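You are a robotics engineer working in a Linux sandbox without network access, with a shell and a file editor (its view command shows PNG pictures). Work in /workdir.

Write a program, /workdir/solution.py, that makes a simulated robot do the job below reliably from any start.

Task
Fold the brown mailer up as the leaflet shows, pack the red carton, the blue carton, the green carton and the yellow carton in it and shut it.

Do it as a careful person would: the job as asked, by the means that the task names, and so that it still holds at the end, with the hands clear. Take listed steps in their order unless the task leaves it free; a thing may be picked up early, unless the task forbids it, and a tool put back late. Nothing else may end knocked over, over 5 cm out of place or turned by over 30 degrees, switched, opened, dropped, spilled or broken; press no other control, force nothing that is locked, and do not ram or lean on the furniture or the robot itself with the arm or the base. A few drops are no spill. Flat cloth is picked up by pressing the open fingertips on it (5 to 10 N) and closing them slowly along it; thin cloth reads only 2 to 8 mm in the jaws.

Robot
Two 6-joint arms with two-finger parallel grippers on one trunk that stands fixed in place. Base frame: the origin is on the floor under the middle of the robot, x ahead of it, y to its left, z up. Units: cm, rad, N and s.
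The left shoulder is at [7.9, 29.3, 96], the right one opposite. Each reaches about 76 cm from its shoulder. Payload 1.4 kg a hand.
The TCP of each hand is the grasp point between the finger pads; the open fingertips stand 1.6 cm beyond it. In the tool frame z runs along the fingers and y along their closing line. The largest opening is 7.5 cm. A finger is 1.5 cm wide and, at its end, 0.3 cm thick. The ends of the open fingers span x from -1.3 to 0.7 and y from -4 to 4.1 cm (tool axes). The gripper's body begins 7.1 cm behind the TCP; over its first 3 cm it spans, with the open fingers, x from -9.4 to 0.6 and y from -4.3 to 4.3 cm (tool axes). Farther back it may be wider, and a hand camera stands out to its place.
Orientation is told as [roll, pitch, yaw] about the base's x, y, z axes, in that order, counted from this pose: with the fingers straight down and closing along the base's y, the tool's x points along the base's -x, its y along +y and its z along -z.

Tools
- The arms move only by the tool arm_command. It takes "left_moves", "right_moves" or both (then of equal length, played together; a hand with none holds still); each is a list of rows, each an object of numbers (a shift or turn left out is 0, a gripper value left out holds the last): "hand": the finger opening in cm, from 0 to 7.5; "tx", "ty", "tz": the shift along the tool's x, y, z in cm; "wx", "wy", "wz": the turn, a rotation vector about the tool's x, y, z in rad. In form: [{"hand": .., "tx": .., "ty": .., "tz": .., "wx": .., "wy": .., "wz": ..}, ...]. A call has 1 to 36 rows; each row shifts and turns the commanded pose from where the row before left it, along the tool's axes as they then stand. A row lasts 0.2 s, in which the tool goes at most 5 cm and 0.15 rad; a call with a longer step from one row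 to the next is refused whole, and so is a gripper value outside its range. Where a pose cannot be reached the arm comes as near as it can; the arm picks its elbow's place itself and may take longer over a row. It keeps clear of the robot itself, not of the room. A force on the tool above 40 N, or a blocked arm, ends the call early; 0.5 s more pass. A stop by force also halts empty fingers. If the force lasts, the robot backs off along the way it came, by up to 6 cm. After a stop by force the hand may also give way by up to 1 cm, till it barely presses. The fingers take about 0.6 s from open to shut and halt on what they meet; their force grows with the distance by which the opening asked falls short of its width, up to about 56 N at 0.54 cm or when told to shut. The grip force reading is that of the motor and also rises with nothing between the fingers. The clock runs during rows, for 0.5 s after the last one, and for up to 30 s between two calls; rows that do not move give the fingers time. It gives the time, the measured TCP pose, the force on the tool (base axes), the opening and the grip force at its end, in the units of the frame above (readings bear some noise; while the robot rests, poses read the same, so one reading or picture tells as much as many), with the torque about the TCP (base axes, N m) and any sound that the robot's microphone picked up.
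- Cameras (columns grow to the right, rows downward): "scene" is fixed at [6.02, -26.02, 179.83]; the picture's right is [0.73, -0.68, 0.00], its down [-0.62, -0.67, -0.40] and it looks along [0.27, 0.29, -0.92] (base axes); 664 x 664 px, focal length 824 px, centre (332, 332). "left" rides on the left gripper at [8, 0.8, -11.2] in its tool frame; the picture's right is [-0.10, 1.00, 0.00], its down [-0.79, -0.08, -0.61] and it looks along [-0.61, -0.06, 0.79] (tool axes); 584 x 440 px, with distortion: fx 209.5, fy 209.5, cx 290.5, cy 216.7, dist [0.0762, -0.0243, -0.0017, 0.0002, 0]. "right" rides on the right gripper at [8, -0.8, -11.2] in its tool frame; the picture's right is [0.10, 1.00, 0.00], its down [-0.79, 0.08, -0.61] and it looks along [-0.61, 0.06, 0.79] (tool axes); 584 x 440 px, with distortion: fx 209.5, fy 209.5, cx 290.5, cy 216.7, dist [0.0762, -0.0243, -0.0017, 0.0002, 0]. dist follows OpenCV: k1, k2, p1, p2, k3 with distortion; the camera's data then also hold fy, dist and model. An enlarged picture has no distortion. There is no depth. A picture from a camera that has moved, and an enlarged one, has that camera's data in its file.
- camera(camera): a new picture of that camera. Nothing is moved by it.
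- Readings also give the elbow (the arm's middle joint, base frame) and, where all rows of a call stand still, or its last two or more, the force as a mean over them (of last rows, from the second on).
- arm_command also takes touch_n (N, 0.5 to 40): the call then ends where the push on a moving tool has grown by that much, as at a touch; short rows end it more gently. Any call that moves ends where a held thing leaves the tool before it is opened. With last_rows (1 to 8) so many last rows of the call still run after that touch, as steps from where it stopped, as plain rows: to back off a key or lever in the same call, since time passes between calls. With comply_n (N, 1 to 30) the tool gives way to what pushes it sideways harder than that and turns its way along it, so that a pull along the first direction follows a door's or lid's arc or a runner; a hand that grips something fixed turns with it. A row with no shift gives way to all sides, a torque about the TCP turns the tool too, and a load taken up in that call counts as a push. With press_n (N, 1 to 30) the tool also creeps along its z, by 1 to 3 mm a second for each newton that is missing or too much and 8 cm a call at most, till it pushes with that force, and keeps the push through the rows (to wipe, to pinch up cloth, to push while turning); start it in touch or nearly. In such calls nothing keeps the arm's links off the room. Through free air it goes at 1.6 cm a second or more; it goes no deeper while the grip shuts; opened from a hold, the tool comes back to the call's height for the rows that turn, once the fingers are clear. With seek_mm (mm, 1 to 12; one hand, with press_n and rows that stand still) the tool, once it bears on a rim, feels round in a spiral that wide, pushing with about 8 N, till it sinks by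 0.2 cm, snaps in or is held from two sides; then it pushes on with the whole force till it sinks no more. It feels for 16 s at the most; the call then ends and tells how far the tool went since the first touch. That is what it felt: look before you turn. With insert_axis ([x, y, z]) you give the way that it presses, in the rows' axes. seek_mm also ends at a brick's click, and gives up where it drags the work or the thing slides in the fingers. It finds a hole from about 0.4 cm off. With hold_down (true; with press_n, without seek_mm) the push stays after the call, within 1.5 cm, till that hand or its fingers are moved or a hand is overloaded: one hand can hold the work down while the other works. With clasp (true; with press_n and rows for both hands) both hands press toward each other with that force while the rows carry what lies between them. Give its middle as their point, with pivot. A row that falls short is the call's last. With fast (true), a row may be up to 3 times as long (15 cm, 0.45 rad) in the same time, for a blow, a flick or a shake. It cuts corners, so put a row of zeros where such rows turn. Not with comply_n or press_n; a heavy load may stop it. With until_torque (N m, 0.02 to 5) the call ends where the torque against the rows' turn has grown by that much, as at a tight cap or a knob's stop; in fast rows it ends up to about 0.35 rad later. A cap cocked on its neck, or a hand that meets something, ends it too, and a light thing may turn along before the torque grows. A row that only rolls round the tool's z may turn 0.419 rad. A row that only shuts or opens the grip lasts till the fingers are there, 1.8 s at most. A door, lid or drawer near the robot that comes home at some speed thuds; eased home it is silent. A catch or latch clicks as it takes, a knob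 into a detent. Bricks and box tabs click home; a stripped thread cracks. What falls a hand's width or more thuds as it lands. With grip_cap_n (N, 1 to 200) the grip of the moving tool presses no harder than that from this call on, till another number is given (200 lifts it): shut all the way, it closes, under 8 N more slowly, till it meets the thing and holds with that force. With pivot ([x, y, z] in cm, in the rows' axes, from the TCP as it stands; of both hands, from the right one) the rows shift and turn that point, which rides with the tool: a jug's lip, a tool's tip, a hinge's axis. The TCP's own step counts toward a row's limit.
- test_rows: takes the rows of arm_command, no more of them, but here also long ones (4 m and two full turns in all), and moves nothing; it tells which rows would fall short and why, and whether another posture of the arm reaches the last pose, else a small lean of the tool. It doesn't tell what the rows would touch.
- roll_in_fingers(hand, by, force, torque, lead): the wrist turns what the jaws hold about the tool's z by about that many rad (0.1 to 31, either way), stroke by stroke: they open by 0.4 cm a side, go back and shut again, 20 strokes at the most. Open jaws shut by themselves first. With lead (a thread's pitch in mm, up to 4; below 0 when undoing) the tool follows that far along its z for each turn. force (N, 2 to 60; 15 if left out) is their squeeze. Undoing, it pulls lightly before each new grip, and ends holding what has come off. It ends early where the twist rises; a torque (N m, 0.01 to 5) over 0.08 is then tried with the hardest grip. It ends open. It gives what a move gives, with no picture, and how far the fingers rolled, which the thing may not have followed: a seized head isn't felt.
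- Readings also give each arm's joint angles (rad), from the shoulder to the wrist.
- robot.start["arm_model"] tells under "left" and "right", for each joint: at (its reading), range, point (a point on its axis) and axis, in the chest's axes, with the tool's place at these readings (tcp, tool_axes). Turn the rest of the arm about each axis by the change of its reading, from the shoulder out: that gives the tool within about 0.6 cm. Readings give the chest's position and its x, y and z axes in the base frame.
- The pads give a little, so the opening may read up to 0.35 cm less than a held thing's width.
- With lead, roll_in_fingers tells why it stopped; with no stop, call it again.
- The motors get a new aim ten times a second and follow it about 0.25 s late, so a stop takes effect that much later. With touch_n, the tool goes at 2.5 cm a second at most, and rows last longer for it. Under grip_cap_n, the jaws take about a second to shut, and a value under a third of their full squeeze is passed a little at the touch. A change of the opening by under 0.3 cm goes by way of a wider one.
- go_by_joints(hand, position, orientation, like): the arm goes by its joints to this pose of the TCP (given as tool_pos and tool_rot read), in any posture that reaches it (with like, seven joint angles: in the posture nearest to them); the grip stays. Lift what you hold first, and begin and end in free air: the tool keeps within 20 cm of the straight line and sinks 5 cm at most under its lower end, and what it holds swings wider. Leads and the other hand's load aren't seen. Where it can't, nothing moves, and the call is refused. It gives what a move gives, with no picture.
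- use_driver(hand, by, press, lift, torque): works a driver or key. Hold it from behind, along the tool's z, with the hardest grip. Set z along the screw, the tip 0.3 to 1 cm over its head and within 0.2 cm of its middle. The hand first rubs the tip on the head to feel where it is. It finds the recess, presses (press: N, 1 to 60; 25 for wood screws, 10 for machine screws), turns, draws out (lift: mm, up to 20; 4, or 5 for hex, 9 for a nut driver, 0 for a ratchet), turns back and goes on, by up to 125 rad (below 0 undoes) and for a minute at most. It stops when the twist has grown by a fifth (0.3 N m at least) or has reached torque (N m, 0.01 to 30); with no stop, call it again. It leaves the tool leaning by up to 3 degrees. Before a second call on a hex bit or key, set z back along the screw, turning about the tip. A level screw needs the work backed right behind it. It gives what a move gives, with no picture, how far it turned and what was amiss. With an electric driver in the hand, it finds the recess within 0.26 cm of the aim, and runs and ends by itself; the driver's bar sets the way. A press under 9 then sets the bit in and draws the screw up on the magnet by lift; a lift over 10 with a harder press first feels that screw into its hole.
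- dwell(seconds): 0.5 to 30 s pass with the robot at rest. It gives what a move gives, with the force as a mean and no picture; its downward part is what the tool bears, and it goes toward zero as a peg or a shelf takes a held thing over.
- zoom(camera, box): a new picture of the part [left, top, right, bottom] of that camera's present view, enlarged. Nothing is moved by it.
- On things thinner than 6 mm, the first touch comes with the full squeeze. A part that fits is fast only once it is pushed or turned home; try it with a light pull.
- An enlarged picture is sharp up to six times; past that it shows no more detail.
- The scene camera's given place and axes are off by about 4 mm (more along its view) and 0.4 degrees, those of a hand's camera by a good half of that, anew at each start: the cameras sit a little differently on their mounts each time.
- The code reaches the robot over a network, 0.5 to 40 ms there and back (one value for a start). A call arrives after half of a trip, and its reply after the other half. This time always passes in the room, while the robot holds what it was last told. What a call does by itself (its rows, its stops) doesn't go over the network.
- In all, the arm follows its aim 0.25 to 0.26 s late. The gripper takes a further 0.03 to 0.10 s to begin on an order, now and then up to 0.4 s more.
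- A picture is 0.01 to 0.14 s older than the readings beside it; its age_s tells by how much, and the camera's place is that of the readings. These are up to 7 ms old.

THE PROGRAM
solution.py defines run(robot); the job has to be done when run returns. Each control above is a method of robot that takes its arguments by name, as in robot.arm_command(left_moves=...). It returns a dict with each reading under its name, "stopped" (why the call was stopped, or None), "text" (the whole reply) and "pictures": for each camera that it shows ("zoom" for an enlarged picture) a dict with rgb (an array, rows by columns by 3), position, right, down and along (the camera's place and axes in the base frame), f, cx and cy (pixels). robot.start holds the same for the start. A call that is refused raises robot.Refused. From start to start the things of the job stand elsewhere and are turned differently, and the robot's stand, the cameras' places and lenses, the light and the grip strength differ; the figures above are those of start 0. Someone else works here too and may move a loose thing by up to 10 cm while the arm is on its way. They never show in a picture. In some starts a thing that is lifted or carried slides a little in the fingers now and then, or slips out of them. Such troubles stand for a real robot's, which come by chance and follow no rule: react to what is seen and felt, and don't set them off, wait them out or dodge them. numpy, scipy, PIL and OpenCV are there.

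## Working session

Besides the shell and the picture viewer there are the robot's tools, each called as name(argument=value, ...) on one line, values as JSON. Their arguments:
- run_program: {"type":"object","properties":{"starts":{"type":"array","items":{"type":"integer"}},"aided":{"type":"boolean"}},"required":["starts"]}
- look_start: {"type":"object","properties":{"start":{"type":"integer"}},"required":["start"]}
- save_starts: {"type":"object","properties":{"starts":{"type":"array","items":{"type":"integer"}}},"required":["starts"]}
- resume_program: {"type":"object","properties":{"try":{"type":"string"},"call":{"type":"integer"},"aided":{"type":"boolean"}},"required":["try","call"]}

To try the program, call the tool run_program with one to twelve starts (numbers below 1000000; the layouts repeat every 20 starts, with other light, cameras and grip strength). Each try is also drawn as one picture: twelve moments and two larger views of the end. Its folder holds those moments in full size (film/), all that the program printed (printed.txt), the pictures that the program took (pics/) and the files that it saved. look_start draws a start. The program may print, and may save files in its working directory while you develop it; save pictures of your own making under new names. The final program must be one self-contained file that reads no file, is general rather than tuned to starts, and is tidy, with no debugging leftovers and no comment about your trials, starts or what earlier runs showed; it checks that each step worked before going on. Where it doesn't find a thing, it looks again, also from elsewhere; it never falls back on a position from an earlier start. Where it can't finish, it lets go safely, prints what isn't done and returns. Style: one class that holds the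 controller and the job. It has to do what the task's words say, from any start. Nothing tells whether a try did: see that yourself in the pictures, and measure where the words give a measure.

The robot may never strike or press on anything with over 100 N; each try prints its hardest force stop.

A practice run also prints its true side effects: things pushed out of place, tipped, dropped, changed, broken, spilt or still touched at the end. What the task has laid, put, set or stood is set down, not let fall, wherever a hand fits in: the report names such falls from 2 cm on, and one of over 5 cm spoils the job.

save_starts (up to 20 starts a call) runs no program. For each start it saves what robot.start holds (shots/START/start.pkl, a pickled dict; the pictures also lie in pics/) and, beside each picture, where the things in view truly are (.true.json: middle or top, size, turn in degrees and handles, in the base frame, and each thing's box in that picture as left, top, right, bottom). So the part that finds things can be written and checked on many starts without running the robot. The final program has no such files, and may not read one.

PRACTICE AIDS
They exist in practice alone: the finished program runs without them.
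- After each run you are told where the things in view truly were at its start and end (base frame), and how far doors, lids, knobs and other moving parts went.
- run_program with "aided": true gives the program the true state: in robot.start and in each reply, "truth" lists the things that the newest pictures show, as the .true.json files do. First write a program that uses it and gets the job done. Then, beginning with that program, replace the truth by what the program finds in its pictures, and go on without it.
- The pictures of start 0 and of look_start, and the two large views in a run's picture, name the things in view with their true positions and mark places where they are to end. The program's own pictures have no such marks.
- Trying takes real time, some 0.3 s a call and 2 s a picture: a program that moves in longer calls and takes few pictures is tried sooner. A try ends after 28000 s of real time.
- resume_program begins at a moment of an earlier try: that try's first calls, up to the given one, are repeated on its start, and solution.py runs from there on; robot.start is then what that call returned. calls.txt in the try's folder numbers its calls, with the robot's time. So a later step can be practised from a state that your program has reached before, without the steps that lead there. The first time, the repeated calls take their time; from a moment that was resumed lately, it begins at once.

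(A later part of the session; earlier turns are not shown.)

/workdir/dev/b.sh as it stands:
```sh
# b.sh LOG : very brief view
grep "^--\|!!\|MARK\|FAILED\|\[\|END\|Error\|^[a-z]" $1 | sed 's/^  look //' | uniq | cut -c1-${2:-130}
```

resume_program(try="059_start14", call=319, aided=true)

```text
start 14: the program ran to its end; ended at 482 s after 6 calls; force stops 1, the hardest at 47 N; side effects: none; picture: runs/061_start14/film.png
truly, at the start (base frame, cm): brown mailer middle [33.5, 0.3, 74.1], turned -83.0 degrees; red carton middle [50.5, 20.3, 75.0], turned -134.0 degrees; brown mailer inside top [33.9, 0.3, 74.3], turned -83.0 degrees; blue carton middle [49.8, -21.6, 75.0], turned 89.0 degrees; green carton middle [58.0, 20.4, 75.0], turned 83.0 degrees; yellow carton middle [55.6, -16.1, 75.0], turned -110.0 degrees; brown mailer right inner wall middle [35.6, -17.3, 74.1], turned to -0.0 degrees (shut 90.0, open 0.0); brown mailer left inner wall middle [31.3, 17.8, 74.1], turned to -0.0 degrees (shut 90.0, open 0.0); brown mailer right wall top middle [35.3, -14.3, 74.1], turned to -0.0 degrees (shut 90.0, open 0.0); brown mailer right front ear middle [27.1, -11.3, 74.1], turned to -0.0 degrees (shut 90.0, open 0.0); brown mailer left wall top middle [31.7, 14.8, 74.1], turned to -0.0 degrees (shut 90.0, open 0.0); brown mailer right outer wall middle [34.9, -11.3, 74.1], turned to -0.0 degrees (shut 90.0, open 0.0)
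truly, at the end (base frame, cm): brown mailer middle [37.2, 0.3, 74.1], turned -90.0 degrees; red carton middle [50.5, 20.3, 75.0], turned -134.0 degrees; brown mailer inside top [37.6, 0.3, 74.3], turned -90.0 degrees; blue carton middle [50.1, -22.1, 75.0], turned 88.0 degrees; green carton middle [58.0, 20.4, 75.0], turned 83.0 degrees; yellow carton middle [55.6, -16.1, 75.0], turned -110.0 degrees; brown mailer left lid wing middle [42.5, 10.0, 84.7], turned to 0.3 degrees (shut 90.0, open 0.0); brown mailer right lid wing middle [42.3, -9.4, 84.7], turned to 0.1 degrees (shut 90.0, open 0.0); brown mailer left wall top middle [37.3, 8.8, 79.8], turned to 70.5 degrees (shut 90.0, open 0.0); brown mailer right wall top middle [37.1, -8.2, 79.7], turned to 80.0 degrees (shut 90.0, open 0.0); brown mailer left outer wall middle [37.3, 9.2, 76.9], turned to 89.6 degrees (shut 90.0, open 0.0); brown mailer left inner wall middle [37.3, 8.4, 77.2], turned to 106.1 degrees (shut 90.0, open 0.0); brown mailer left front ear middle [34.2, 8.8, 76.9], turned to 89.4 degrees (shut 90.0, open 0.0); brown mailer left back ear middle [40.3, 8.8, 76.9], turned to 89.4 degrees (shut 90.0, open 0.0); brown mailer right outer wall middle [37.1, -8.5, 76.9], turned to 89.5 degrees (shut 90.0, open 0.0); brown mailer right inner wall middle [37.1, -7.8, 77.1], turned to 99.1 degrees (shut 90.0, open 0.0)
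truly, parts that move: brown mailer right inner wall turns from 90 (shut) to 0 (open) degrees: -0 at the start, -0 to 99.1 on the way, 99.1 at the end; brown mailer left inner wall turns from 90 (shut) to 0 (open) degrees: -0 at the start, -0 to 108.4 on the way, 106.1 at the end; brown mailer right wall top turns from 90 (shut) to 0 (open) degrees: -0 at the start, -0 to 80 on the way, 80 at the end; brown mailer right front ear turns from 90 (shut) to 0 (open) degrees: -0 at the start, -0 to -0 on the way, -0 at the end; brown mailer left wall top turns from 90 (shut) to 0 (open) degrees: -0 at the start, -0 to 71.6 on the way, 70.5 at the end; brown mailer right outer wall turns from 90 (shut) to 0 (open) degrees: -0 at the start, -0 to 89.5 on the way, 89.5 at the end; brown mailer front wall turns from 90 (shut) to 0 (open) degrees: 87.6 at the start, 87.6 to 87.6 on the way, 87.6 at the end; brown mailer right back ear turns from 90 (shut) to 0 (open) degrees: 89.4 at the start, 89.4 to 89.4 on the way, 89.4 at the end
```

```bash
cd /workdir; grep "seat_tab\| run " runs/061_start14/log.txt | cut -c1-120; sh dev/b.sh runs/061_start14/log.txt 150 | head -60; grep "cartons" runs/061_start14/log.txt
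```

```text
320 478 run l @-0.0,24.0,14.0 e-0.3,0.3,-0.5 F-1,0,1 w7.49  box 37.2,0.3,0.0/0
322 480 run l @-0.0,24.0,14.0 e-0.1,0.1,-0.3 F3,0,-0 w7.49  box 37.2,0.3,0.0/0
323 481 run r @0.3,24.1,14.0 e-0.0,0.2,0.1 F-1,-0,1 w7.46  box 37.2,0.3,0.0/0
325 482 run r @0.3,24.1,14.0 e-0.0,0.2,0.0 F-1,0,2 w7.46  box 37.2,0.3,0.0/0
-- raising the right wall
-- locking the right wall
-- raising the left wall
-- locking the left wall
FAILED                        ~~~~~~~~~~~~~~~^^^^^^^^^^^^^^^^^^
    self.until(f'locking the {NAME[s]} wall', lambda: s in self.latched, lambda _: self.fold_side(s),
AttributeError: 'Dev' object has no attribute 'fold_side'. Did you mean: 'fold_sides'?
END box 37.2,0.3,0.0/0 F=88 B=87 Lid=6 Lfe=89 Lbe=89 Lo=90 Lt=70 Li=106 Rfe=89 Rbe=89 Ro=90 Rt=80 Ri=99
```

```bash
cd /workdir; wc -l src/*.py; cat src/g_job.py; cat src/build.py; cat src/z_dev.py
```

```text
  188 src/a_head.py
  119 src/a_model.py
  213 src/a_see.py
  242 src/b_ctrl.py
   11 src/build.py
  147 src/c_see.py
  287 src/d_fold.py
  153 src/e_pack.py
   72 src/f_lid.py
  119 src/g_job.py
  133 src/z_dev.py
 1684 total
    # ------------------------------------------------------------------ the job

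    def recover(self):
        """After trouble: lets go, lifts both hands clear and looks how things are."""
        for s in sorted(SIDES, key=lambda s: self.arm[s].holds is not None):
            self.withdraw(s)

    def until(self, what, done, action, s, *hinges, tries=4):
        """Repeats an action of one hand until a look at some hinges shows that it has worked."""
        for attempt in range(tries):
            if done():
                return
            try:
                action(attempt)
                self.withdraw(s)
            except InterruptedError as trouble:
                print(f'{what}: {trouble}')
                self.recover()
            self.look(*hinges)
        if not done():
            raise RuntimeError(f'{what} did not work')

    def set_crease(self, s, hinge, action, angle, least, wanted, most):
        """Bends a hinge to an angle, and farther each time, until it comes to rest at `least` or more."""
        def bend(attempt):
            nonlocal angle
            if attempt and self.fold[hinge] > least - 25:
                angle = min(angle + (wanted - self.fold[hinge]) / 0.62, most)
            action(angle)
        name = hinge if isinstance(hinge, str) else f'{NAME[hinge[1]]} {hinge[0]}'
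        self.until(f'folding the {name}', lambda: self.fold[hinge] >= least, bend, s, hinge)

    def prepare(self):
        self.survey()
        self.choose_work_place()
        for s in SIDES:
            self.withdraw(s)
        for colour in COLOURS:
            if self.in_the_way(self.cartons[colour], self.work):
                self.clear_away(colour)
                self.free_hands()

    def lead_hand(self):
        """The hand that gets at its back ear more easily."""
        def cost(s):
            pry = Way(vec(7.3, 15.5, 0.3), stance(inward=15), 4)
            return self.strain(s, pry) + self.to_base(s, pry).p[0] / 5 - 5 * min(self.room(s, pry, None), 1)
        return min(SIDES, key=cost)

    def start_walls(self):
        s = self.lead_hand()
        self.until('lifting the back wall', lambda: self.fold['back'] > 22,
                   lambda attempt: self.lift_back(s, attempt), s, 'back', ('back ear', s), tries=12)
        self.until('lifting the front wall', lambda: self.fold['front'] > 30, lambda _: self.lift_front(-s), -s, 'front')

    def raise_walls(self):
        s = LEFT if self.box[1] > 0 else RIGHT
        self.set_crease(s, 'back', lambda angle: self.fold_back(s, angle), 150, 84.5, 88, 162)
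        self.set_crease(s, 'front', lambda angle: self.fold_front(s, angle), 149, 84.5, 88, 162)

    def fold_ears(self):
        for s, wall in product(SIDES, END):
            self.set_crease(s, (wall + ' ear', s), lambda angle: self.fold_ear(s, wall, angle),
                            140 + 5 * END[wall], 60, 78, 160)

    def fold_sides(self):
        for s in SIDES[::-1]:
            self.until(f'raising the {NAME[s]} wall', lambda: self.fold['outer', s] > 25, lambda _: self.raise_flap(s),
                       s, ('outer', s))
            self.until(f'locking the {NAME[s]} wall', lambda: s in self.latched, lambda _: self.fold_side(s),
                       s, ('outer', s), ('top', s), ('inner', s), tries=6)

    def pack_cartons(self):
        self.free_hands()
        for _ in range(14):
            self.find_cartons()
            waiting = [colour for colour in COLOURS if not self.is_packed(colour)]
            if not waiting:
                return
            colour = min(waiting, key=lambda colour: self.cartons[colour].pose[0])
            try:
                self.pack(colour)
                self.free_hands()
            except InterruptedError as trouble:
                print(f'packing the {colour} carton: {trouble}')
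                self.recover()
                self.look()
        raise RuntimeError('the cartons could not all be packed')

    def fold_flaps(self):
        self.set_crease(LEFT, 'tuck', lambda angle: self.fold_tuck(LEFT, angle), 108, 50, 58, 125)
        for s in SIDES:
            self.set_crease(s, ('wing', s), lambda angle: self.fold_wing(s, angle), 146, 77, 83, 168)

    def shut(self):
        s = LEFT if self.box[1] > 0 else RIGHT
        self.until('shutting the lid', lambda: self.fold['lid'] > 85, lambda attempt: self.shut_lid(s, 116 + 4 * attempt),
                   s, 'lid', 'tuck')

    def steps(self):
        return [('find the mailer and the cartons', self.prepare), ('start the creases', self.start_walls),
                ('raise the back and front walls', self.raise_walls), ('fold the ears in', self.fold_ears),
                ('lock the side walls', self.fold_sides), ('pack the cartons', self.pack_cartons),
                ('fold the wings and the tuck', self.fold_flaps), ('shut the lid', self.shut)]

    def run(self):
        steps = self.steps()
        try:
            while steps:
                steps[0][1]()
                steps.pop(0)
            print('The mailer is folded, packed and shut.')
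        except (RuntimeError, InterruptedError, self.robot.Refused) as trouble:
            print(f'Stopped: {trouble}. Not done: {", ".join(name for name, _ in steps)}.')
            self.recover()


def run(robot):
    MailerJob(robot).run()
"""build.py [final | key=value ...]  (state=path embeds a saved state; x=file appends a file)"""
import sys,base64,pickle
def build(args):
    src=''.join(open('/workdir/src/'+f+'.py').read() for f in 'a_head a_model a_see b_ctrl c_see d_fold e_pack f_lid g_job'.split())
    if 'final' in args: return src
    src+=open('/workdir/src/z_dev.py').read()
    for a in args:
        k,v=a.split('=',1)
        src+='STATE=%r\n'%base64.b64encode(pickle.dumps(pickle.load(open(v,'rb'))['state']) if '/rec/' in v else open(v,'rb').read()).decode() if k=='state' else open(v).read() if k=='x' else a+'\n'
    return src
if __name__=='__main__': s=build(sys.argv[1:]); compile(s,'s','exec'); open('/workdir/solution.py','w').write(s)


# ======================================================================== DEV
import pickle, sys, base64, traceback, os
np.set_printoptions(suppress=True, linewidth=250, precision=2)
TN = {'front wall': 'front', 'back wall': 'back', 'lid': 'lid', 'tuck flap': 'tuck'}
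SH = {'base': 'tip', 'front': 'F', 'back': 'B', 'lid': 'Lid', 'tuck': 'T'}
for s_ in SIDES:
    for a_, b_, c_ in (('front ear', 'front ear', 'fe'), ('back ear', 'back ear', 'be'), ('outer wall', 'outer', 'o'), ('wall top', 'top', 't'), ('inner wall', 'inner', 'i'), ('lid wing', 'wing', 'w')):
        TN[NAME[s_] + ' ' + a_] = (b_, s_); SH[b_, s_] = NAME[s_][0].upper() + c_
fm = lambda v, d=1: ','.join('%.*f' % (d, x + 0) for x in v)
class Tap:
    def __init__(t, r, job): t.r = r; t.job = job; t.start = r.start; t.Refused = r.Refused; t.n = 0
    def __getattr__(t, k):
        def f(**kw):
            t.n += 1; out = getattr(t.r, k)(**kw); t.job.absorb(out); t.job.keep(k, kw, out); return out
        return f
class Dev(MailerJob):
    def __init__(s, robot):
        s.log = open('log.txt', 'w'); s.T = dict(fold=dict.fromkeys(HINGES, 0.), cartons={}); s.shown = dict(s.T['fold']); s.recs = []; s.stand_in = type(robot).__name__ == 'Sim'
        tap = Tap(robot, s)
        if STATE:
            d = pickle.loads(base64.b64decode(STATE)); tap.n = d.pop('n'); s.__dict__.update(thaw(d)); s.robot = tap
            for a in s.arm.values(): vars(a).setdefault('adrift', False)
        else: MailerJob.__init__(s, tap)
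        s.absorb(robot.start)
    def say(s, *a): print(*a, file=s.log, flush=True)
    def absorb(s, out):
        s.fresh = set()
        for t in out.get('truth', []):
            if t['name'] == 'brown mailer': s.T['box'] = vec(*t['centre'][:2], (t['yaw'] + 180) % 180 - 90); s.T['z'] = t['centre'][2] - 74; s.T['tilt'] = s.T['fold']['base'] = t['tilt']; s.fresh.add('box')
            elif 'now' in t: s.T['fold'][TN[t['name'][13:]]] = t['now']; s.fresh.add(TN[t['name'][13:]])
            elif t['name'].endswith('carton'): s.T['cartons'][t['name'][:-7]] = t
    def keep(s, k, kw, out):
        if k in ('zoom', 'camera') and out.get('pictures') and SAVE:
            pic = dict(list(out['pictures'].values())[0]); pic['rgb'] = cv2.imencode('.png', pic['rgb'])[1]
            os.makedirs('rec', exist_ok=True); pickle.dump(dict(n=s.robot.n, k=k, kw=kw, pic=pic, truth=out.get('truth'), T=s.T, state=s.frozen()), open('rec/%04d.pkl' % s.robot.n, 'wb'))
    def tr(s, full=False):
        if 'box' not in s.T: return ''
        o = 'box %s/%.0f' % (fm(s.T['box']), s.T['tilt'])
        for k, a in list(s.T['fold'].items())[1:]:
            if abs(a - s.shown[k]) > 2 or (full and abs(a) > 1.5): o += ' %s=%.0f' % (SH[k], a); s.shown[k] = a
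        return o
    def caller(s):
        f = sys._getframe(2)
        while f.f_code.co_name in ('go', 'move', 'settle'): f = f.f_back
        return f.f_code.co_name
    def move(s, ways, **kw):
        h = list(ways)[0]
        if s.caller() in SPLIT and len(ways) == 1 and len(ways[h]) > 1:
            for w in ways[h][:-1]: s.move({h: [w]}, **dict(kw, wait=0)); PICS and s.view(SCENE, corners(frame(s.box)[0] + 10 * Z, vec(9, 14, 12)))
            return s.move({h: ways[h][-1:]}, **kw)
        try: MailerJob.move(s, ways, **kw)
        finally:
            h = list(ways)[0]; L = s.reading; a = s.aim(h).p; F = s.to_box(h, frame(s.box)[0] + L[NAME[h] + '_contact_force']).p; st = s.solve(h, *s.arm[h].aim[:2], s.arm[h].q)[1]
            s.say('%d %.0f %s %s @%s e%s F%s w%.2f' % (s.robot.n, L['t'], s.caller(), NAME[h][0], fm(a), fm(s.tip(h) - a), fm(F, 0), s.width(h)), 'STRAIN%d' % st if st > 4 else '', s.tr())
            if s.stand_in and s.caller() in SNAP: s.robot.r.snap(s.caller())
    def play(s, rows, options):
        out = MailerJob.play(s, rows, options); x = [l for l in s.reading['text'].split('\n') if 'heard' in l or 'HIT' in l]
        if out[0] or x: s.say('  !!', (out[0] or '').replace("(the readings are from after the stop)", "")[:150], *x)
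        return out
    def frozen(s):
        return freeze({k: v for k, v in s.__dict__.items() if k not in ('log', 'recs', 'robot', 'stand_in')} | dict(n=s.robot.n, reading={k: v for k, v in s.reading.items() if k != 'pictures'}))
    def mark(s, name):
        pickle.dump(s.frozen(), open('state_%s.pkl' % name, 'wb')); s.say('== MARK', name, 'call', s.robot.n, 't', s.reading['t'], s.tr(True))
        if s.stand_in: s.robot.r.dump(name)
    def until(s, what, *a, **k):
        s.say('--', what); MailerJob.until(s, what, *a, **k)
    def blind(s): return s.stand_in and not RENDER
    def true_cartons(s):
        return {c: Block(vec(*t['centre'][:2], t['yaw']), CARTON) for c, t in s.T['cartons'].items()}
    def survey(s):
        if not s.blind(): return MailerJob.survey(s)
        s.box = s.T['box']; s.cartons = s.true_cartons(); o, A = frame(s.box)
        P = np.vstack([o + p.outline @ A.T for p in PANELS.values()] + [block_points(c) for c in s.cartons.values()])[:, :2]; s.table = np.array([P.min(0), P.max(0)])
    def look(s, *hinges):
        s.asked = hinges; s.looks = getattr(s, 'looks', 0) + 1
        if s.blind(): s.robot.zoom()
        elif TRUTH: s.mailer_views(3)
        else: MailerJob.look(s, *hinges)
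        if TRUTH or s.blind(): s.box = s.T['box'] + NOISE * np.random.randn(3) * [.1, .1, .5]; s.fold.update(s.T['fold']); s.say('  look', s.tr(), *['[%s=%.0f]' % (SH[h], s.fold[h]) for h in hinges])
        else: s.say('  look', fm(s.box), *['[%s=%.0f]' % (SH[h], s.fold[h]) for h in hinges], *(['| err', fm(s.box - s.T['box'])] + ['%s%+.0f' % (SH[h], s.fold[h] - a) for h, a in s.T['fold'].items() if abs(s.fold[h] - a) > 3] if 'box' in s.T else []))
    def find_cartons(s, *a):
        if s.blind(): s.look(); s.cartons = s.true_cartons()
        else: MailerJob.find_cartons(s, *a)
        s.say('  cartons', *['%s %s/%.0f' % (c, fm(s.to_box(1, frame(b.pose)[0]).p[:2]), (b.pose[2] - s.box[2]) % 180) for c, b in s.cartons.items()])
    def see_carton(s, eye, colour, guess):
        if s.blind(): return 0, s.true_cartons()[colour]
        m, b = MailerJob.see_carton(s, eye, colour, guess)
        if b: s.say('  see', NAME[eye], '%.2f' % m, s.cerr(colour, b), '' if b.size[2] == 2 else 'TIPPED')
        return m, b
    def cerr(s, c, b):
        if c not in s.T['cartons']: return c + ' ?'
        e = b.pose - s.true_cartons()[c].pose; e[2] = (e[2] + 90) % 180 - 90; return c + ' ' + fm(e)
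    def find_blank(s, *a):
        MailerJob.find_blank(s, *a); s.say('  blank', fm(s.box, 2), s.tr())
        if 'box' in s.T and not s.arm[1].fit.any():
            (a, A), (b, B) = frame(s.box), frame(s.T['box']); s.scene = s.scene._replace(p=b + B @ A.T @ (s.scene.p - a), R=B @ A.T @ s.scene.R); s.box = s.T['box']
    def calibrate(s, h):
        global fit_arm; keep = fit_arm; got = []
        def spy(arm, sg): got[:] = sg; return keep(arm, sg)
        fit_arm = spy
        try: ok = MailerJob.calibrate(s, h)
        finally: fit_arm = keep
        arm = s.arm[h]; E = []
        for q, seen in got:
            p, R = true_pose(arm, q, arm.fit); c = mounted(arm.lens, p, R, arm.fit); W = seen.R @ c.R.T; E.append(np.r_[seen.p + W @ (p - c.p) - p, np.degrees(rotation_vector(W))])
        s.say('  CAL', NAME[h], len(got), 'rms', fm(np.std(E, 0), 2), 'fit', fm(arm.fit, 1)); return ok
    def view(s, eye, points=None):
        f = sys._getframe(1); who = []
        while f.f_back: who.append(f.f_code.co_name); f = f.f_back
        s.why = dict(eye=eye, who=who, hinges=getattr(s, 'asked', ())); return MailerJob.view(s, eye, points)
def freeze(x):
    if isinstance(x, SimpleNamespace): return ('__ns', freeze(vars(x)))
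    if hasattr(x, '_fields'): return ('__nt', type(x).__name__, [freeze(v) for v in x])
    if isinstance(x, dict): return {k: freeze(v) for k, v in x.items()}
    return [freeze(v) for v in x] if isinstance(x, list) else x
def thaw(x):
    if isinstance(x, tuple) and len(x) and isinstance(x[0], str):
        if x[0] == '__ns': return SimpleNamespace(**thaw(x[1]))
        if x[0] == '__nt': return globals()[x[1]](*thaw(x[2]))
    if isinstance(x, dict): return {k: thaw(v) for k, v in x.items()}
    return [thaw(v) for v in x] if isinstance(x, list) else x
SPLIT = (); PICS = False; RENDER = False; STATE = None; TRUTH = True; SAVE = True; NOISE = 0; SNAP = (); FIRST = 0; LAST = 8; EXTRA = None
def run(robot):
    j = Dev(robot); globals()['print'] = lambda *a, **k: __import__('builtins').print(*a, **(k or dict(file=j.log, flush=True)))
    try:
        for k, (name, step) in list(enumerate(j.steps()))[FIRST:LAST]:
            step(); j.mark(k + 1)
        if EXTRA: EXTRA(j)
    except Exception:
        j.say('FAILED', ''.join(traceback.format_exc().splitlines(True)[-1 if sys.exc_info()[0] is RuntimeError else -8:]))
    j.say('END', j.tr(True))
```

```bash
cd /workdir; cat src/a_head.py src/a_model.py
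```

```text
"""Folds a flat mailer into a box, packs four cartons in it and shuts it.

Lengths are in cm, forces in N, and angles in degrees (joint angles in rad).

The box frame has its origin on the table under the middle of the mailer's base:
u points to the lid, v to the left, z up.  Every move is written for the left
hand in that frame and is mirrored in v for the right hand.  A hand's pose is
that of the point between its fingertips.
"""
import re
from collections import namedtuple
from functools import cache
from itertools import product
from types import SimpleNamespace

import cv2
import numpy as np
from scipy.ndimage import map_coordinates
from scipy.optimize import least_squares
from scipy.spatial.transform import Rotation

LEFT, RIGHT = SIDES = (1, -1)
SCENE = 0
NAME = {LEFT: 'left', RIGHT: 'right', SCENE: 'scene'}
U, V, Z = np.eye(3)
TABLE = 74.0

# The robot.
DOWN = np.diag([-1.0, 1.0, -1.0])               # tool axes with the fingers straight down
TIP = 1.6                                       # fingertips beyond the TCP
JOINTS = [0, 1, 3, 4, 5, 6]                     # the joints that move
STIFFNESS = np.array([250, 380, 250, 12, 10, 10.0])         # of the servos, N m / rad
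FRICTION = np.array([0.4, 1.0, 0.8, 0.09, 0.08, 0.08])      # of the joints, N m
FLEX = np.radians([0.04, 0.04, 0.04, 0.5, 0.5, 0.5])        # unread bending, rad / N m

# Where a hand looks at the blank from to calibrate itself: distance, yaw, lean ahead and inward.
POSTURES = [(34, 0, 0, 30), (27, 30, 15, 45), (24, 0, -12, 25), (24, 0, 0, 0), (30, 40, 20, 5), (25, 0, 25, -12),
            (32, -45, 5, 0), (24, -90, 0, -8), (26, -90, 35, 10), (30, -130, 15, 20), (24, -90, -10, 20),
            (30, -90, 0, 60), (26, -80, 20, 42), (26, -40, 0, 35), (33, 0, 10, 45)]

# The mailer.
CARD = 0.3                                      # thickness
HALF_U, HALF_V = 5.15, 8.83                     # half the base
WALL, LID, EAR = 5.5, 9.9, 4.72                 # lengths from hinge to far end
EAR_V, WING_V = 8.5, 7.72                       # hinges of the ears and of the lid's wings
BACK_HINGE = np.array([HALF_U, 0, CARD / 2])
FLAP_U = -2.4                                   # where the side flaps are handled
END = {'back': 1, 'front': -1}

# The cartons.
HUES = {'red': (0, 14, 0.5), 'blue': (218, 22, 0.4),        # hue, its spread, least saturation
        'green': (140, 35, 0.35), 'yellow': (49, 9, 0.58)}
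COLOURS = list(HUES)
CARTON = np.array([6.2, 3.2, 2.0])

# A waypoint of a hand: tip, axes, opening and the force it is to exert.  None keeps the last.
Way = namedtuple('Way', 'p R grip force', defaults=(None,) * 4)


def vec(*values):
    return np.array(values, float)


def unit(vector):
    return vector / (np.linalg.norm(vector, axis=-1, keepdims=True) + 1e-12)


def dot(first, second):
    return (first * second).sum(-1)


def cos(angle):
    return np.cos(np.radians(angle))


def sin(angle):
    return np.sin(np.radians(angle))


def rotation(vector):
    """The matrix of a rotation vector in rad."""
    return cv2.Rodrigues(np.array(vector, float))[0]


def rotation_vector(matrix):
    return Rotation.from_matrix(matrix).as_rotvec()


def turn(x=0.0, y=0.0, z=0.0):
    """The matrix of a rotation vector in degrees."""
    return rotation(np.radians([x, y, z]))


def frame(pose):
    """Origin and axes of something that lies on the table at (x, y, yaw)."""
    return vec(pose[0], pose[1], TABLE), turn(z=pose[2])


def stance(yaw=0.0, ahead=0.0, inward=0.0):
    """Tool axes: turned by yaw, then the fingers leant to point ahead and inward."""
    return turn(y=-ahead) @ turn(x=-inward) @ turn(z=yaw) @ DOWN


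def arc(centre, start, toward, radius, angle):
    """The point at `angle` on a circle that begins along `start` and bends `toward`."""
    return centre + radius * (cos(angle) * start + sin(angle) * toward)


def swung(way, pivot, matrix):
    """A waypoint turned about a pivot."""
    return way._replace(p=pivot + matrix @ (way.p - pivot), R=matrix @ way.R)


def pads(first, second, pointing, force=None):
    """The waypoint that puts one fingertip on each of two points."""
    y = unit(second - first)
    z = unit(pointing - y * (pointing @ y))
    return Way((first + second) / 2, np.column_stack([np.cross(y, z), y, z]),
               min(np.linalg.norm(second - first), 7.5), force)


def on_flap(wall, end, force):
    """The waypoint that pushes a side flap's end, with the outer wall and the end at these angles from the table."""
    normal, over = arc(0, Z, -V, 1, end), 0.62 * (end > 180)
    p = arc(arc(vec(FLAP_U, HALF_V - over, CARD / 2), V, Z, WALL, wall), V, Z, 4.2 - over, end) - 0.35 * normal
    return Way(p, stance(0, min(0.6 * wall, 30), np.interp(wall, [45, 85], [45, 28])), 0, force * normal)


def forward(arm, q):
    """Tip, tool axes, joint points and joint axes of an arm's nominal model."""
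    R, shift, points, axes = np.eye(3), np.zeros(3), [], []
    for point, axis, angle in zip(arm.points, arm.axes, q - arm.home_q):
        step = rotation(axis * angle)
        points.append(R @ point + shift)
        axes.append(R @ axis)
        shift, R = shift + R @ (point - step @ point), R @ step
    return R @ arm.home_p + shift, R @ arm.home_R, np.array(points), np.array(axes)


def inverse(arm, p, R, q, margin=1.0):
    """Joint angles that put the tip at p and the axes as near R as the limits allow.

    Also gives by how many degrees the axes are missed.
    """
    low = arm.limits[:, 0] + margin * vec(0.05, 0.05, 0.75, 0.1, 0.1, 0.1)
    high = arm.limits[:, 1] - margin * vec(0.05, 0.05, 0.05, 0.1, 0.1, 0.1)
    q = np.clip(q, low, high)
    for _ in range(60):
        tip, tool, points, axes = forward(arm, q)
        error = np.r_[p - tip, 2 * rotation_vector(R @ tool.T)]
        jacobian = np.r_[np.cross(axes, tip - points).T, 2 * axes.T]
        for _ in range(3):
            step = np.linalg.solve(jacobian.T @ jacobian + 0.02 * np.eye(6), jacobian.T @ error)
            stuck = ((q <= low) & (step < 0)) | ((q >= high) & (step > 0))
            if not stuck.any():
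                break
            jacobian[:, stuck] = 0
        size = np.abs(step).max()
        q = np.clip(q + step * 0.3 / max(size, 0.3), low, high)
        if size < 5e-4:
            break
    return q, np.degrees(np.linalg.norm(error) / 2)


def joint_error(arm, q, fit):
    """True minus read joint angles: offsets, and bending under the arm's own weight."""
    tip, R, points, axes = forward(arm, q)
    masses = vec(0, 1.47, 0.98, 0.47, 0.4, 0.7)
    centres = np.array([points[0], points[1:3].mean(0), points[2:4].mean(0), points[4], points[5],
                        tip + R @ vec(-4.4, 0, -10.6)])
    levers = np.array([masses[j:] @ (centres[j:] - points[j]) for j in range(6)])
    torque = (np.cross(levers, -0.0981 * Z) * axes).sum(1)
    return np.radians(fit[:6]) + (FLEX + np.radians(fit[6:12])) * torque


def stand_error(fit):
    """Rotation and shift from an arm's nominal base frame to the true one."""
    R, middle = turn(*fit[15:18]), vec(35, 0, TABLE)
    return R, middle - R @ middle + fit[12:15]


def true_pose(arm, q, fit):
    """Where tip and tool axes really are when the joints read q."""
    p, R = forward(arm, q + joint_error(arm, q, fit))[:2]
    tilt, shift = stand_error(fit)
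    return tilt @ p + shift, tilt @ R


def between(first, second, part):
    """The waypoint a part of the way from one to another."""
    return Way(first.p + part * (second.p - first.p),
               rotation(part * rotation_vector(second.R @ first.R.T)) @ first.R, second.grip)


def corners(middle, half):
    return middle + np.array(list(product((-1, 1), repeat=3))) * half


def hand_parts(grip):
    """The corners of the convex parts of a hand, in its tool axes from the tip."""
    sections = [(0, -0.55, 0.2), (-2.7, -3.15, 0.75), (-4.8, -5.3, 1.5), (-6.6, -9.4, 2.2), (-7.8, -9.4, 2.4)]
    parts = [np.array([(x, side * (grip / 2 + y), z) for z, back, thick in pair for x in (0.6, back) for y in (0, thick)])
             for side in SIDES for pair in zip(sections, sections[1:])]
    return parts + [corners(vec(-4.4, 0, -8.6), vec(5, 4.3, 0.8)), corners(vec(-4.4, 0, -16), vec(3.2, 3.2, 7)),
                    corners(vec(8.7, 0, -13.8), vec(1.4, 2, 1.4)), corners(vec(3, 0, -13.8), vec(5, 1, 0.8))]


@cache
def hand_points(grip):
    """Points all over a hand, in its tool axes from the tip."""
    return np.vstack([(part + part[:, None]).reshape(-1, 3) / 2 for part in hand_parts(grip)])


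# A box that stands on the table: its (x, y, yaw) and its length, width and height.
Block = namedtuple('Block', 'pose size')
BEAM = Block(vec(0, 0, 0), vec(37.5, 200, 14))   # the robot's own, with the distance that it keeps from it


def block_points(block):
    origin, axes = frame(block.pose)
    return origin + np.array(list(product((-0.5, 0, 0.5), (-0.5, 0, 0.5), (0, 1)))) * block.size @ axes.T


def gap(points, block):
    """How far the nearest of some points is outside a block."""
    origin, axes = frame(block.pose)
    return (np.abs((points - origin) @ axes) - block.size * vec(0.5, 0.5, 1)).max(1).min()


def off_beam(way):
    """A waypoint in the base frame, leant back as far as it takes to keep the hand off the robot's beam."""
    for back in range(0, 50, 2):
        R = turn(y=back) @ way.R
        if gap(way.p + hand_points(0) @ R.T, BEAM) > 0:
            break
    return way._replace(R=R)


# A panel of the flat blank: what it hangs on, a point and the axis of that hinge, and its outline.
Panel = namedtuple('Panel', 'parent pivot axis outline')


def make_panels():
    def flat(*points):
        return np.array([(u, v, 0.0) for u, v in points])

    def doubled(mirror, *points):
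        return np.r_[flat(*points), flat(*points)[::-1] * (1 - 2 * mirror)]
    panels = {
        'base': Panel(None, HALF_U * U, V, doubled(V, (-HALF_U, HALF_V), (HALF_U, HALF_V))),
        'front': Panel('base', -HALF_U * U, V, doubled(V, (-HALF_U, 8.53), (-10.62, 8.53), (-10.62, 1.08),
                                                       (-10.08, 0.93), (-9.6, 0.4))),
        'back': Panel('base', HALF_U * U, -V, doubled(V, (HALF_U, 8.53), (10.65, 8.53))),
        'lid': Panel('back', 10.65 * U, -V, doubled(V, (10.65, 7.75), (20.55, 7.75))),
        'tuck': Panel('lid', 20.55 * U, -V, doubled(V, (20.55, 7.25), (23.15, 7.25), (24, 7.08), (24.72, 6.6),
                                                    (25.2, 5.88), (25.37, 5.03)))}
    ear = flat((10.43, 8.53), (10.27, 10.75), (8.83, 13.22), (5.8, 13.22), (5.42, 12.85), (5.42, 8.53))
    wing = flat((10.87, 7.75), (11, 8.4), (11.35, 9.2), (11.85, 9.9), (12.8, 10.8), (13.85, 11.55), (15, 12.3),
                (18.25, 12.3), (19.85, 7.75))
    for s in SIDES:
        for name, parent, v, outline in (
                ('front ear', 'front', EAR_V, ear * (1 - 2 * U)), ('back ear', 'back', EAR_V, ear),
                ('outer', 'base', HALF_V, doubled(U, (HALF_U, HALF_V), (5.28, 9.4), (5.28, 14.38))),
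                ('top', ('outer', s), 14.33, doubled(U, (4.87, 14.38), (4.84, 15))),
                ('inner', ('top', s), 15, doubled(U, (4.84, 15), (4.56, 20.31), (1, 20.31), (0.8, 20.6))),
                ('wing', 'lid', WING_V, wing)):
            panels[name, s] = Panel(parent, s * v * V, s * U, outline * vec(1, s, 1))
    return panels


PANELS = make_panels()
HINGES = list(PANELS)                           # that of the base is its tipping about the back crease

# Points along the outlines of the flat panels, with the ways along and out of the outline.
Edges = namedtuple('Edges', 'panel point along out')


def index_panels():
    """The panels' edges, a map of the flat blank in mm, and which hinges carry each panel."""
    edges, chart, carries = [], np.full((600, 600), -1, 'i2'), np.eye(len(PANELS))
    for k, panel in enumerate(PANELS.values()):
        outline = panel.outline
        sense = np.sign(np.cross(outline, np.roll(outline, -1, 0))[:, 2].sum())
        for start, side in zip(outline, np.roll(outline, -1, 0) - outline):
            count = int(np.linalg.norm(side) / 0.6)
            edges += [(k, start + side * (n + 0.5) / count, unit(side), sense * np.cross(unit(side), Z))
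                      for n in range(count)]
        cv2.fillPoly(chart, [np.round((outline[:, :2] + 30) * 10).astype('i4')], k)
        if panel.parent:
            carries[k] += carries[HINGES.index(panel.parent)]
    return Edges(*map(np.array, zip(*edges))), chart, carries


EDGES, PANEL_MAP, CARRIES = index_panels()


def shape_of(state):
    """Origin and axes of every panel, from the mailer's x, y, yaw and its hinges' angles."""
    origin, axes = frame(state)
    frames = {None: (origin + CARD / 2 * Z, axes)}
    for (name, panel), angle in zip(PANELS.items(), state[3:]):
        origin, axes = frames[panel.parent]
        bent = axes @ turn(*panel.axis * angle)
        frames[name] = origin + (axes - bent) @ panel.pivot, bent
    return tuple(np.array([frames[name][part] for name in PANELS]) for part in (0, 1))
```

```bash
cd /workdir; cat src/b_ctrl.py
```

```text
class MailerJob:
    """The controller of the two arms and the job they do.

    A step that meets trouble raises InterruptedError and is tried again; one that
    cannot be done raises RuntimeError, which ends the job.
    """

    def __init__(self, robot):
        self.robot = robot
        self.reading = robot.start
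        self.arm = {s: self.make_arm(s) for s in SIDES}
        for s in SIDES:
            self.accept_pose(s)
        self.scene = self.given_scene = camera_of(robot.start['pictures']['scene'])
        self.grey = {eye: grey_of(robot.start['pictures'][NAME[eye]]) for eye in NAME}
        self.box = np.zeros(3)                  # x, y and yaw of the mailer
        self.work = np.zeros(3)                 # where it is folded and packed
        self.fold = dict.fromkeys(HINGES, 0.0)  # its hinges' angles
        self.latched = set()                    # sides whose tab has clicked home
        self.cartons = {}                       # colour: where that carton was last seen
        self.table = None                       # corners of the area known to be table
        self.clicks = 0

    # ------------------------------------------------------------------ controller

    def make_arm(self, s):
        """An arm's model and state.  `fit` holds its calibration."""
        model = self.reading['arm_model'][NAME[s]]
        chest = np.array(self.reading['chest position'])
        tool = Rotation.from_matrix(np.transpose(model['tool_axes'])).as_matrix()
        lens = camera_of(self.reading['pictures'][NAME[s]])
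        p, R = self.read_pose(s)
        return SimpleNamespace(
            home_q=np.array(model['at'])[JOINTS], limits=np.array(model['range'])[JOINTS],
            points=np.array(model['point'])[JOINTS] + chest, axes=unit(np.array(model['axis'])[JOINTS]),
            home_p=chest + model['tcp'] + TIP * tool[:, 2], home_R=tool, fit=np.zeros(24),
            lens=lens._replace(p=R.T @ (lens.p - p), R=R.T @ lens.R),
            aim=Way(grip=min(self.width(s), 7.5), force=np.zeros(3)), holds=None, way_out=[], trail=[], adrift=False)

    def read_pose(self, s):
        R = Rotation.from_euler('xyz', self.reading[NAME[s] + '_tool_rot']).as_matrix() @ DOWN
        return self.reading[NAME[s] + '_tool_pos'] + TIP * R[:, 2], R

    def read_joints(self, s):
        guess = np.array(self.reading[NAME[s] + '_joint angles'])[JOINTS]
        return inverse(self.arm[s], *self.read_pose(s), guess, margin=-1)[0]

    def width(self, s):
        return self.reading[NAME[s] + '_gripper_width']

    def load(self, s, q, force):
        """The joint torques with which a fingertip exerts a force."""
        tip, _, points, axes = forward(self.arm[s], q)
        return np.cross(axes, tip - points) @ force / 100

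    def hand_pose(self, s):
        """Where a hand really is, in the base frame."""
        arm, q = self.arm[s], self.read_joints(s)
        return true_pose(arm, q - FLEX * self.load(s, q, arm.aim.force), arm.fit)

    def accept_pose(self, s):
        """Takes the pose that a hand has as the one it was sent to."""
        arm = self.arm[s]
        arm.aim = Way(*self.hand_pose(s), arm.aim.grip, np.zeros(3))
        arm.q, arm.sent, arm.lead = self.read_joints(s), Way(*self.read_pose(s)), np.zeros(6)

    def to_base(self, s, way):
        """A waypoint in a hand's mirrored box frame, given in the base frame."""
        origin, axes = frame(self.box)
        mirror = vec(1, s, 1)
        p, R, force = (None if part is None else axes * mirror @ part for part in (way.p, way.R, way.force))
        return Way(None if p is None else origin + p, None if R is None else R * mirror, way.grip, force)

    def to_box(self, s, p, R=DOWN):
        """A pose in the base frame, given as a waypoint in a hand's mirrored box frame."""
        origin, axes = frame(self.box)
        mirror = vec(1, s, 1)
        return Way((p - origin) @ axes * mirror, (axes * mirror).T @ R * mirror)

    def tip(self, s):
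        return self.to_box(s, *self.hand_pose(s)).p

    def aim(self, s):
        return self.to_box(s, *self.arm[s].aim[:2])

    def solve(self, s, p, R, q):
        """True joint angles for a pose in the base frame, and the degrees by which it is missed."""
        tilt, shift = stand_error(self.arm[s].fit)
        return inverse(self.arm[s], tilt.T @ (p - shift), tilt.T @ R, q)

    def strain(self, s, way):
        """By how many degrees a hand's axes must give way for it to reach a waypoint."""
        return self.solve(s, *self.to_base(s, way)[:2], vec(0.3, 0.5, 1.6, 0.8, 1.57, 0))[1]

    def plan(self, s, ways, step):
        """Commanded tip, axes and opening, row by row, that take a hand through waypoints."""
        arm, commands = self.arm[s], []
        for way in ways:
            old = arm.aim
            new = arm.aim = off_beam(Way(*(a if b is None else b for a, b in zip(old, self.to_base(s, way)))))
            swing = rotation_vector(new.R @ old.R.T)
            count = int(np.ceil(max(1, np.linalg.norm(new.p - old.p) / step,
                                    np.linalg.norm(swing) / (0.125 * min(1, step)),
                                    np.linalg.norm(new.force - old.force) / 4)))
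            notches = int(abs(new.grip - old.grip) / 0.32)      # the jaws make no smaller steps
            if not notches:
                arm.aim = new._replace(grip=old.grip)
            for part in np.arange(1, count + 1) / count:
                grip = old.grip + (new.grip - old.grip) * np.ceil(part * notches) / max(notches, 1)
                arm.trail.append(between(old, new._replace(grip=grip), part))
                q = self.solve(s, *arm.trail[-1][:2], arm.q)[0]
                arm.lead = np.clip(arm.lead + 3 * (q - arm.q), -FRICTION / STIFFNESS, FRICTION / STIFFNESS)
                arm.q = q
                push = self.load(s, q, old.force + part * (new.force - old.force)) * (1 / STIFFNESS + FLEX)
                order = q - joint_error(arm, q, arm.fit) + arm.lead + push
                order = np.clip(order, arm.limits[:, 0] + 0.02, arm.limits[:, 1] - 0.02)
                commands.append(Way(*forward(arm, order)[:2], round(float(np.clip(grip, 0, 7.5)), 2)))
        return commands

    def rows(self, s, commands):
        """The rows of arm_command for a list of commands, each with its place in that list."""
        arm, rows = self.arm[s], []
        for index, (p, R, grip, _) in enumerate(commands):
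            old_p, old_R, old_grip, _ = arm.sent
            shift = p - TIP * R[:, 2] - (old_p - TIP * old_R[:, 2])
            swing = rotation_vector(old_R.T @ R)
            count = int(np.ceil(max(1, np.linalg.norm(shift) / 4.95, np.linalg.norm(swing) / 0.148)))
            for k in range(count):
                values = np.r_[shift @ old_R @ rotation(swing * k / count), swing] / count
                row = dict(zip(('tx', 'ty', 'tz', 'wx', 'wy', 'wz'), values.tolist()))
                rows.append((index, row if grip == old_grip else dict(row, hand=grip)))
            arm.sent = Way(p, R, grip)
        return rows

    def move(self, ways, step=4.0, wait=0.0, carrying=False, **options):
        """Takes each hand in `ways` through its waypoints at `step` cm a row, then waits."""
        trodden = {s: len(self.arm[s].trail) for s in ways}
        commands = {s: self.plan(s, ways[s], step) for s in ways}
        count = max(map(len, commands.values())) + round(wait / 0.2)
        commands = {s: (found + found[-1:] * count)[:count] for s, found in commands.items()}
        done = 0
        for _ in range(9):
            rows = {s: self.rows(s, found[done:]) for s, found in commands.items()}
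            trouble, row = self.play({s: [row for _, row in found] for s, found in rows.items()}, options)
            if not trouble:
                if all(np.linalg.norm(self.tip(s) - self.aim(s).p) < 3.3 for s in ways):
                    return
                trouble, done = 'something is in the way of the hand', count
                break
            done += min(found[min(row, len(found) - 1)][0] for found in rows.values())
            if 'out of reach' in trouble and done + 1 < count:
                done += 1
            elif 'left the tool' not in trouble or carrying:
                break
            for s in ways:
                self.arm[s].sent = Way(*self.read_pose(s))
        for s in ways:
            del self.arm[s].trail[trodden[s] + done:]
        if done < count:
            for s in SIDES:
                self.accept_pose(s)
        raise InterruptedError(trouble)

    def play(self, rows, options):
        """Sends rows to the robot.  Gives why it stopped, if it did, and in which row."""
        count = max(map(len, rows.values()))
        for first in range(0, count, 36):
            last = min(first + 36, count)
            moves = {NAME[s] + '_moves': (found + [{'tx': 0.0}] * count)[first:last] for s, found in rows.items()}
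            self.reading = self.robot.arm_command(**moves, **options)
            text = self.reading['text']
            self.clicks += text.count('click')
            short = re.search(r'out of reach.*', text)
            trouble = self.reading['stopped'] or (short and short.group())
            if trouble:
                for arm in self.arm.values():
                    arm.adrift = True
                row = re.search(r'row (\d+)', trouble)
                return trouble, (first + int(row.group(1)) if row else last) - 1
        return None, count

    def go(self, s, *ways, **options):
        self.move({s: ways}, **options)

    def settle(self, s, way, **options):
        """Goes to a waypoint in free air; gives the force that makes up for what it is missed by."""
        trim = np.zeros(3)
        for _ in range(3):
            self.go(s, way._replace(force=trim), **options)
            miss = (way.p - self.tip(s)) * vec(1, 1, 0)
            if np.linalg.norm(miss) < 0.12:
                break
            trim = np.clip(trim + 1.8 * miss, -1.5, 1.5)
        return trim

    def approach(self, s, *ways):
        """Goes through free air to the work, and notes the way to come back by."""
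        self.arm[s].way_out = [Way(way.p, way.R) for way in reversed(ways)]
        self.go(s, *ways)

    def withdraw(self, s):
        """Lets go of whatever a hand holds or presses, and takes it back to where it watches from."""
        arm = self.arm[s]
        if arm.aim.force.any():
            self.go(s, Way(force=0 * Z))
        if arm.holds in ('front', 'lid', 'ear'):
            self.go(s, Way(grip=4.0), wait=0.4)
        ways, arm.holds, arm.way_out = arm.way_out, None, []
        watch = Way(vec(0, 24, 14), stance(inward=30), 7.5)
        if ways:
            self.go(s, ways[0], step=1.5)
        if ways or np.linalg.norm(self.aim(s).p - watch.p) > 3:
            self.go(s, *ways[1:], watch)
        arm.trail = []
        if arm.adrift:
            self.anchor(s)

    def anchor(self, s):
        """Commands a free hand's pose absolutely.  Rows are relative, and a stop leaves their origin in doubt."""
        p, R, _, _ = self.arm[s].sent
        self.reading = self.robot.go_by_joints(
            hand=NAME[s], position=(p - TIP * R[:, 2]).tolist(), like=self.reading[NAME[s] + '_joint angles'],
            orientation=Rotation.from_matrix(R @ DOWN).as_euler('xyz').tolist())
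        self.arm[s].adrift = False

    def escape(self, s):
        """After trouble: takes a hand back the way it came, with a carton if it has one, or else straight up."""
        arm = self.arm[s]
        lost = arm.holds in COLOURS and self.width(s) < 1.5
        for attempt in range(4):
            if attempt or lost:
                p, R, _, _ = self.aim(s)
                clear = p - 2 * R[:, 2] + max(3, 9 - p[2]) * Z
                arm.way_out = [Way(clear), Way(vec(clear[0], max(clear[1], 20), clear[2]))]
            elif arm.trail and arm.holds in (None, *COLOURS):
                arm.way_out = [self.to_box(s, p, R)._replace(grip=grip) for p, R, grip, _ in arm.trail[::-1]]
            try:
                return self.withdraw(s)
            except InterruptedError as trouble:
                print(f'freeing the {NAME[s]} hand: {trouble}')
        raise RuntimeError(f'the {NAME[s]} hand is stuck')
```

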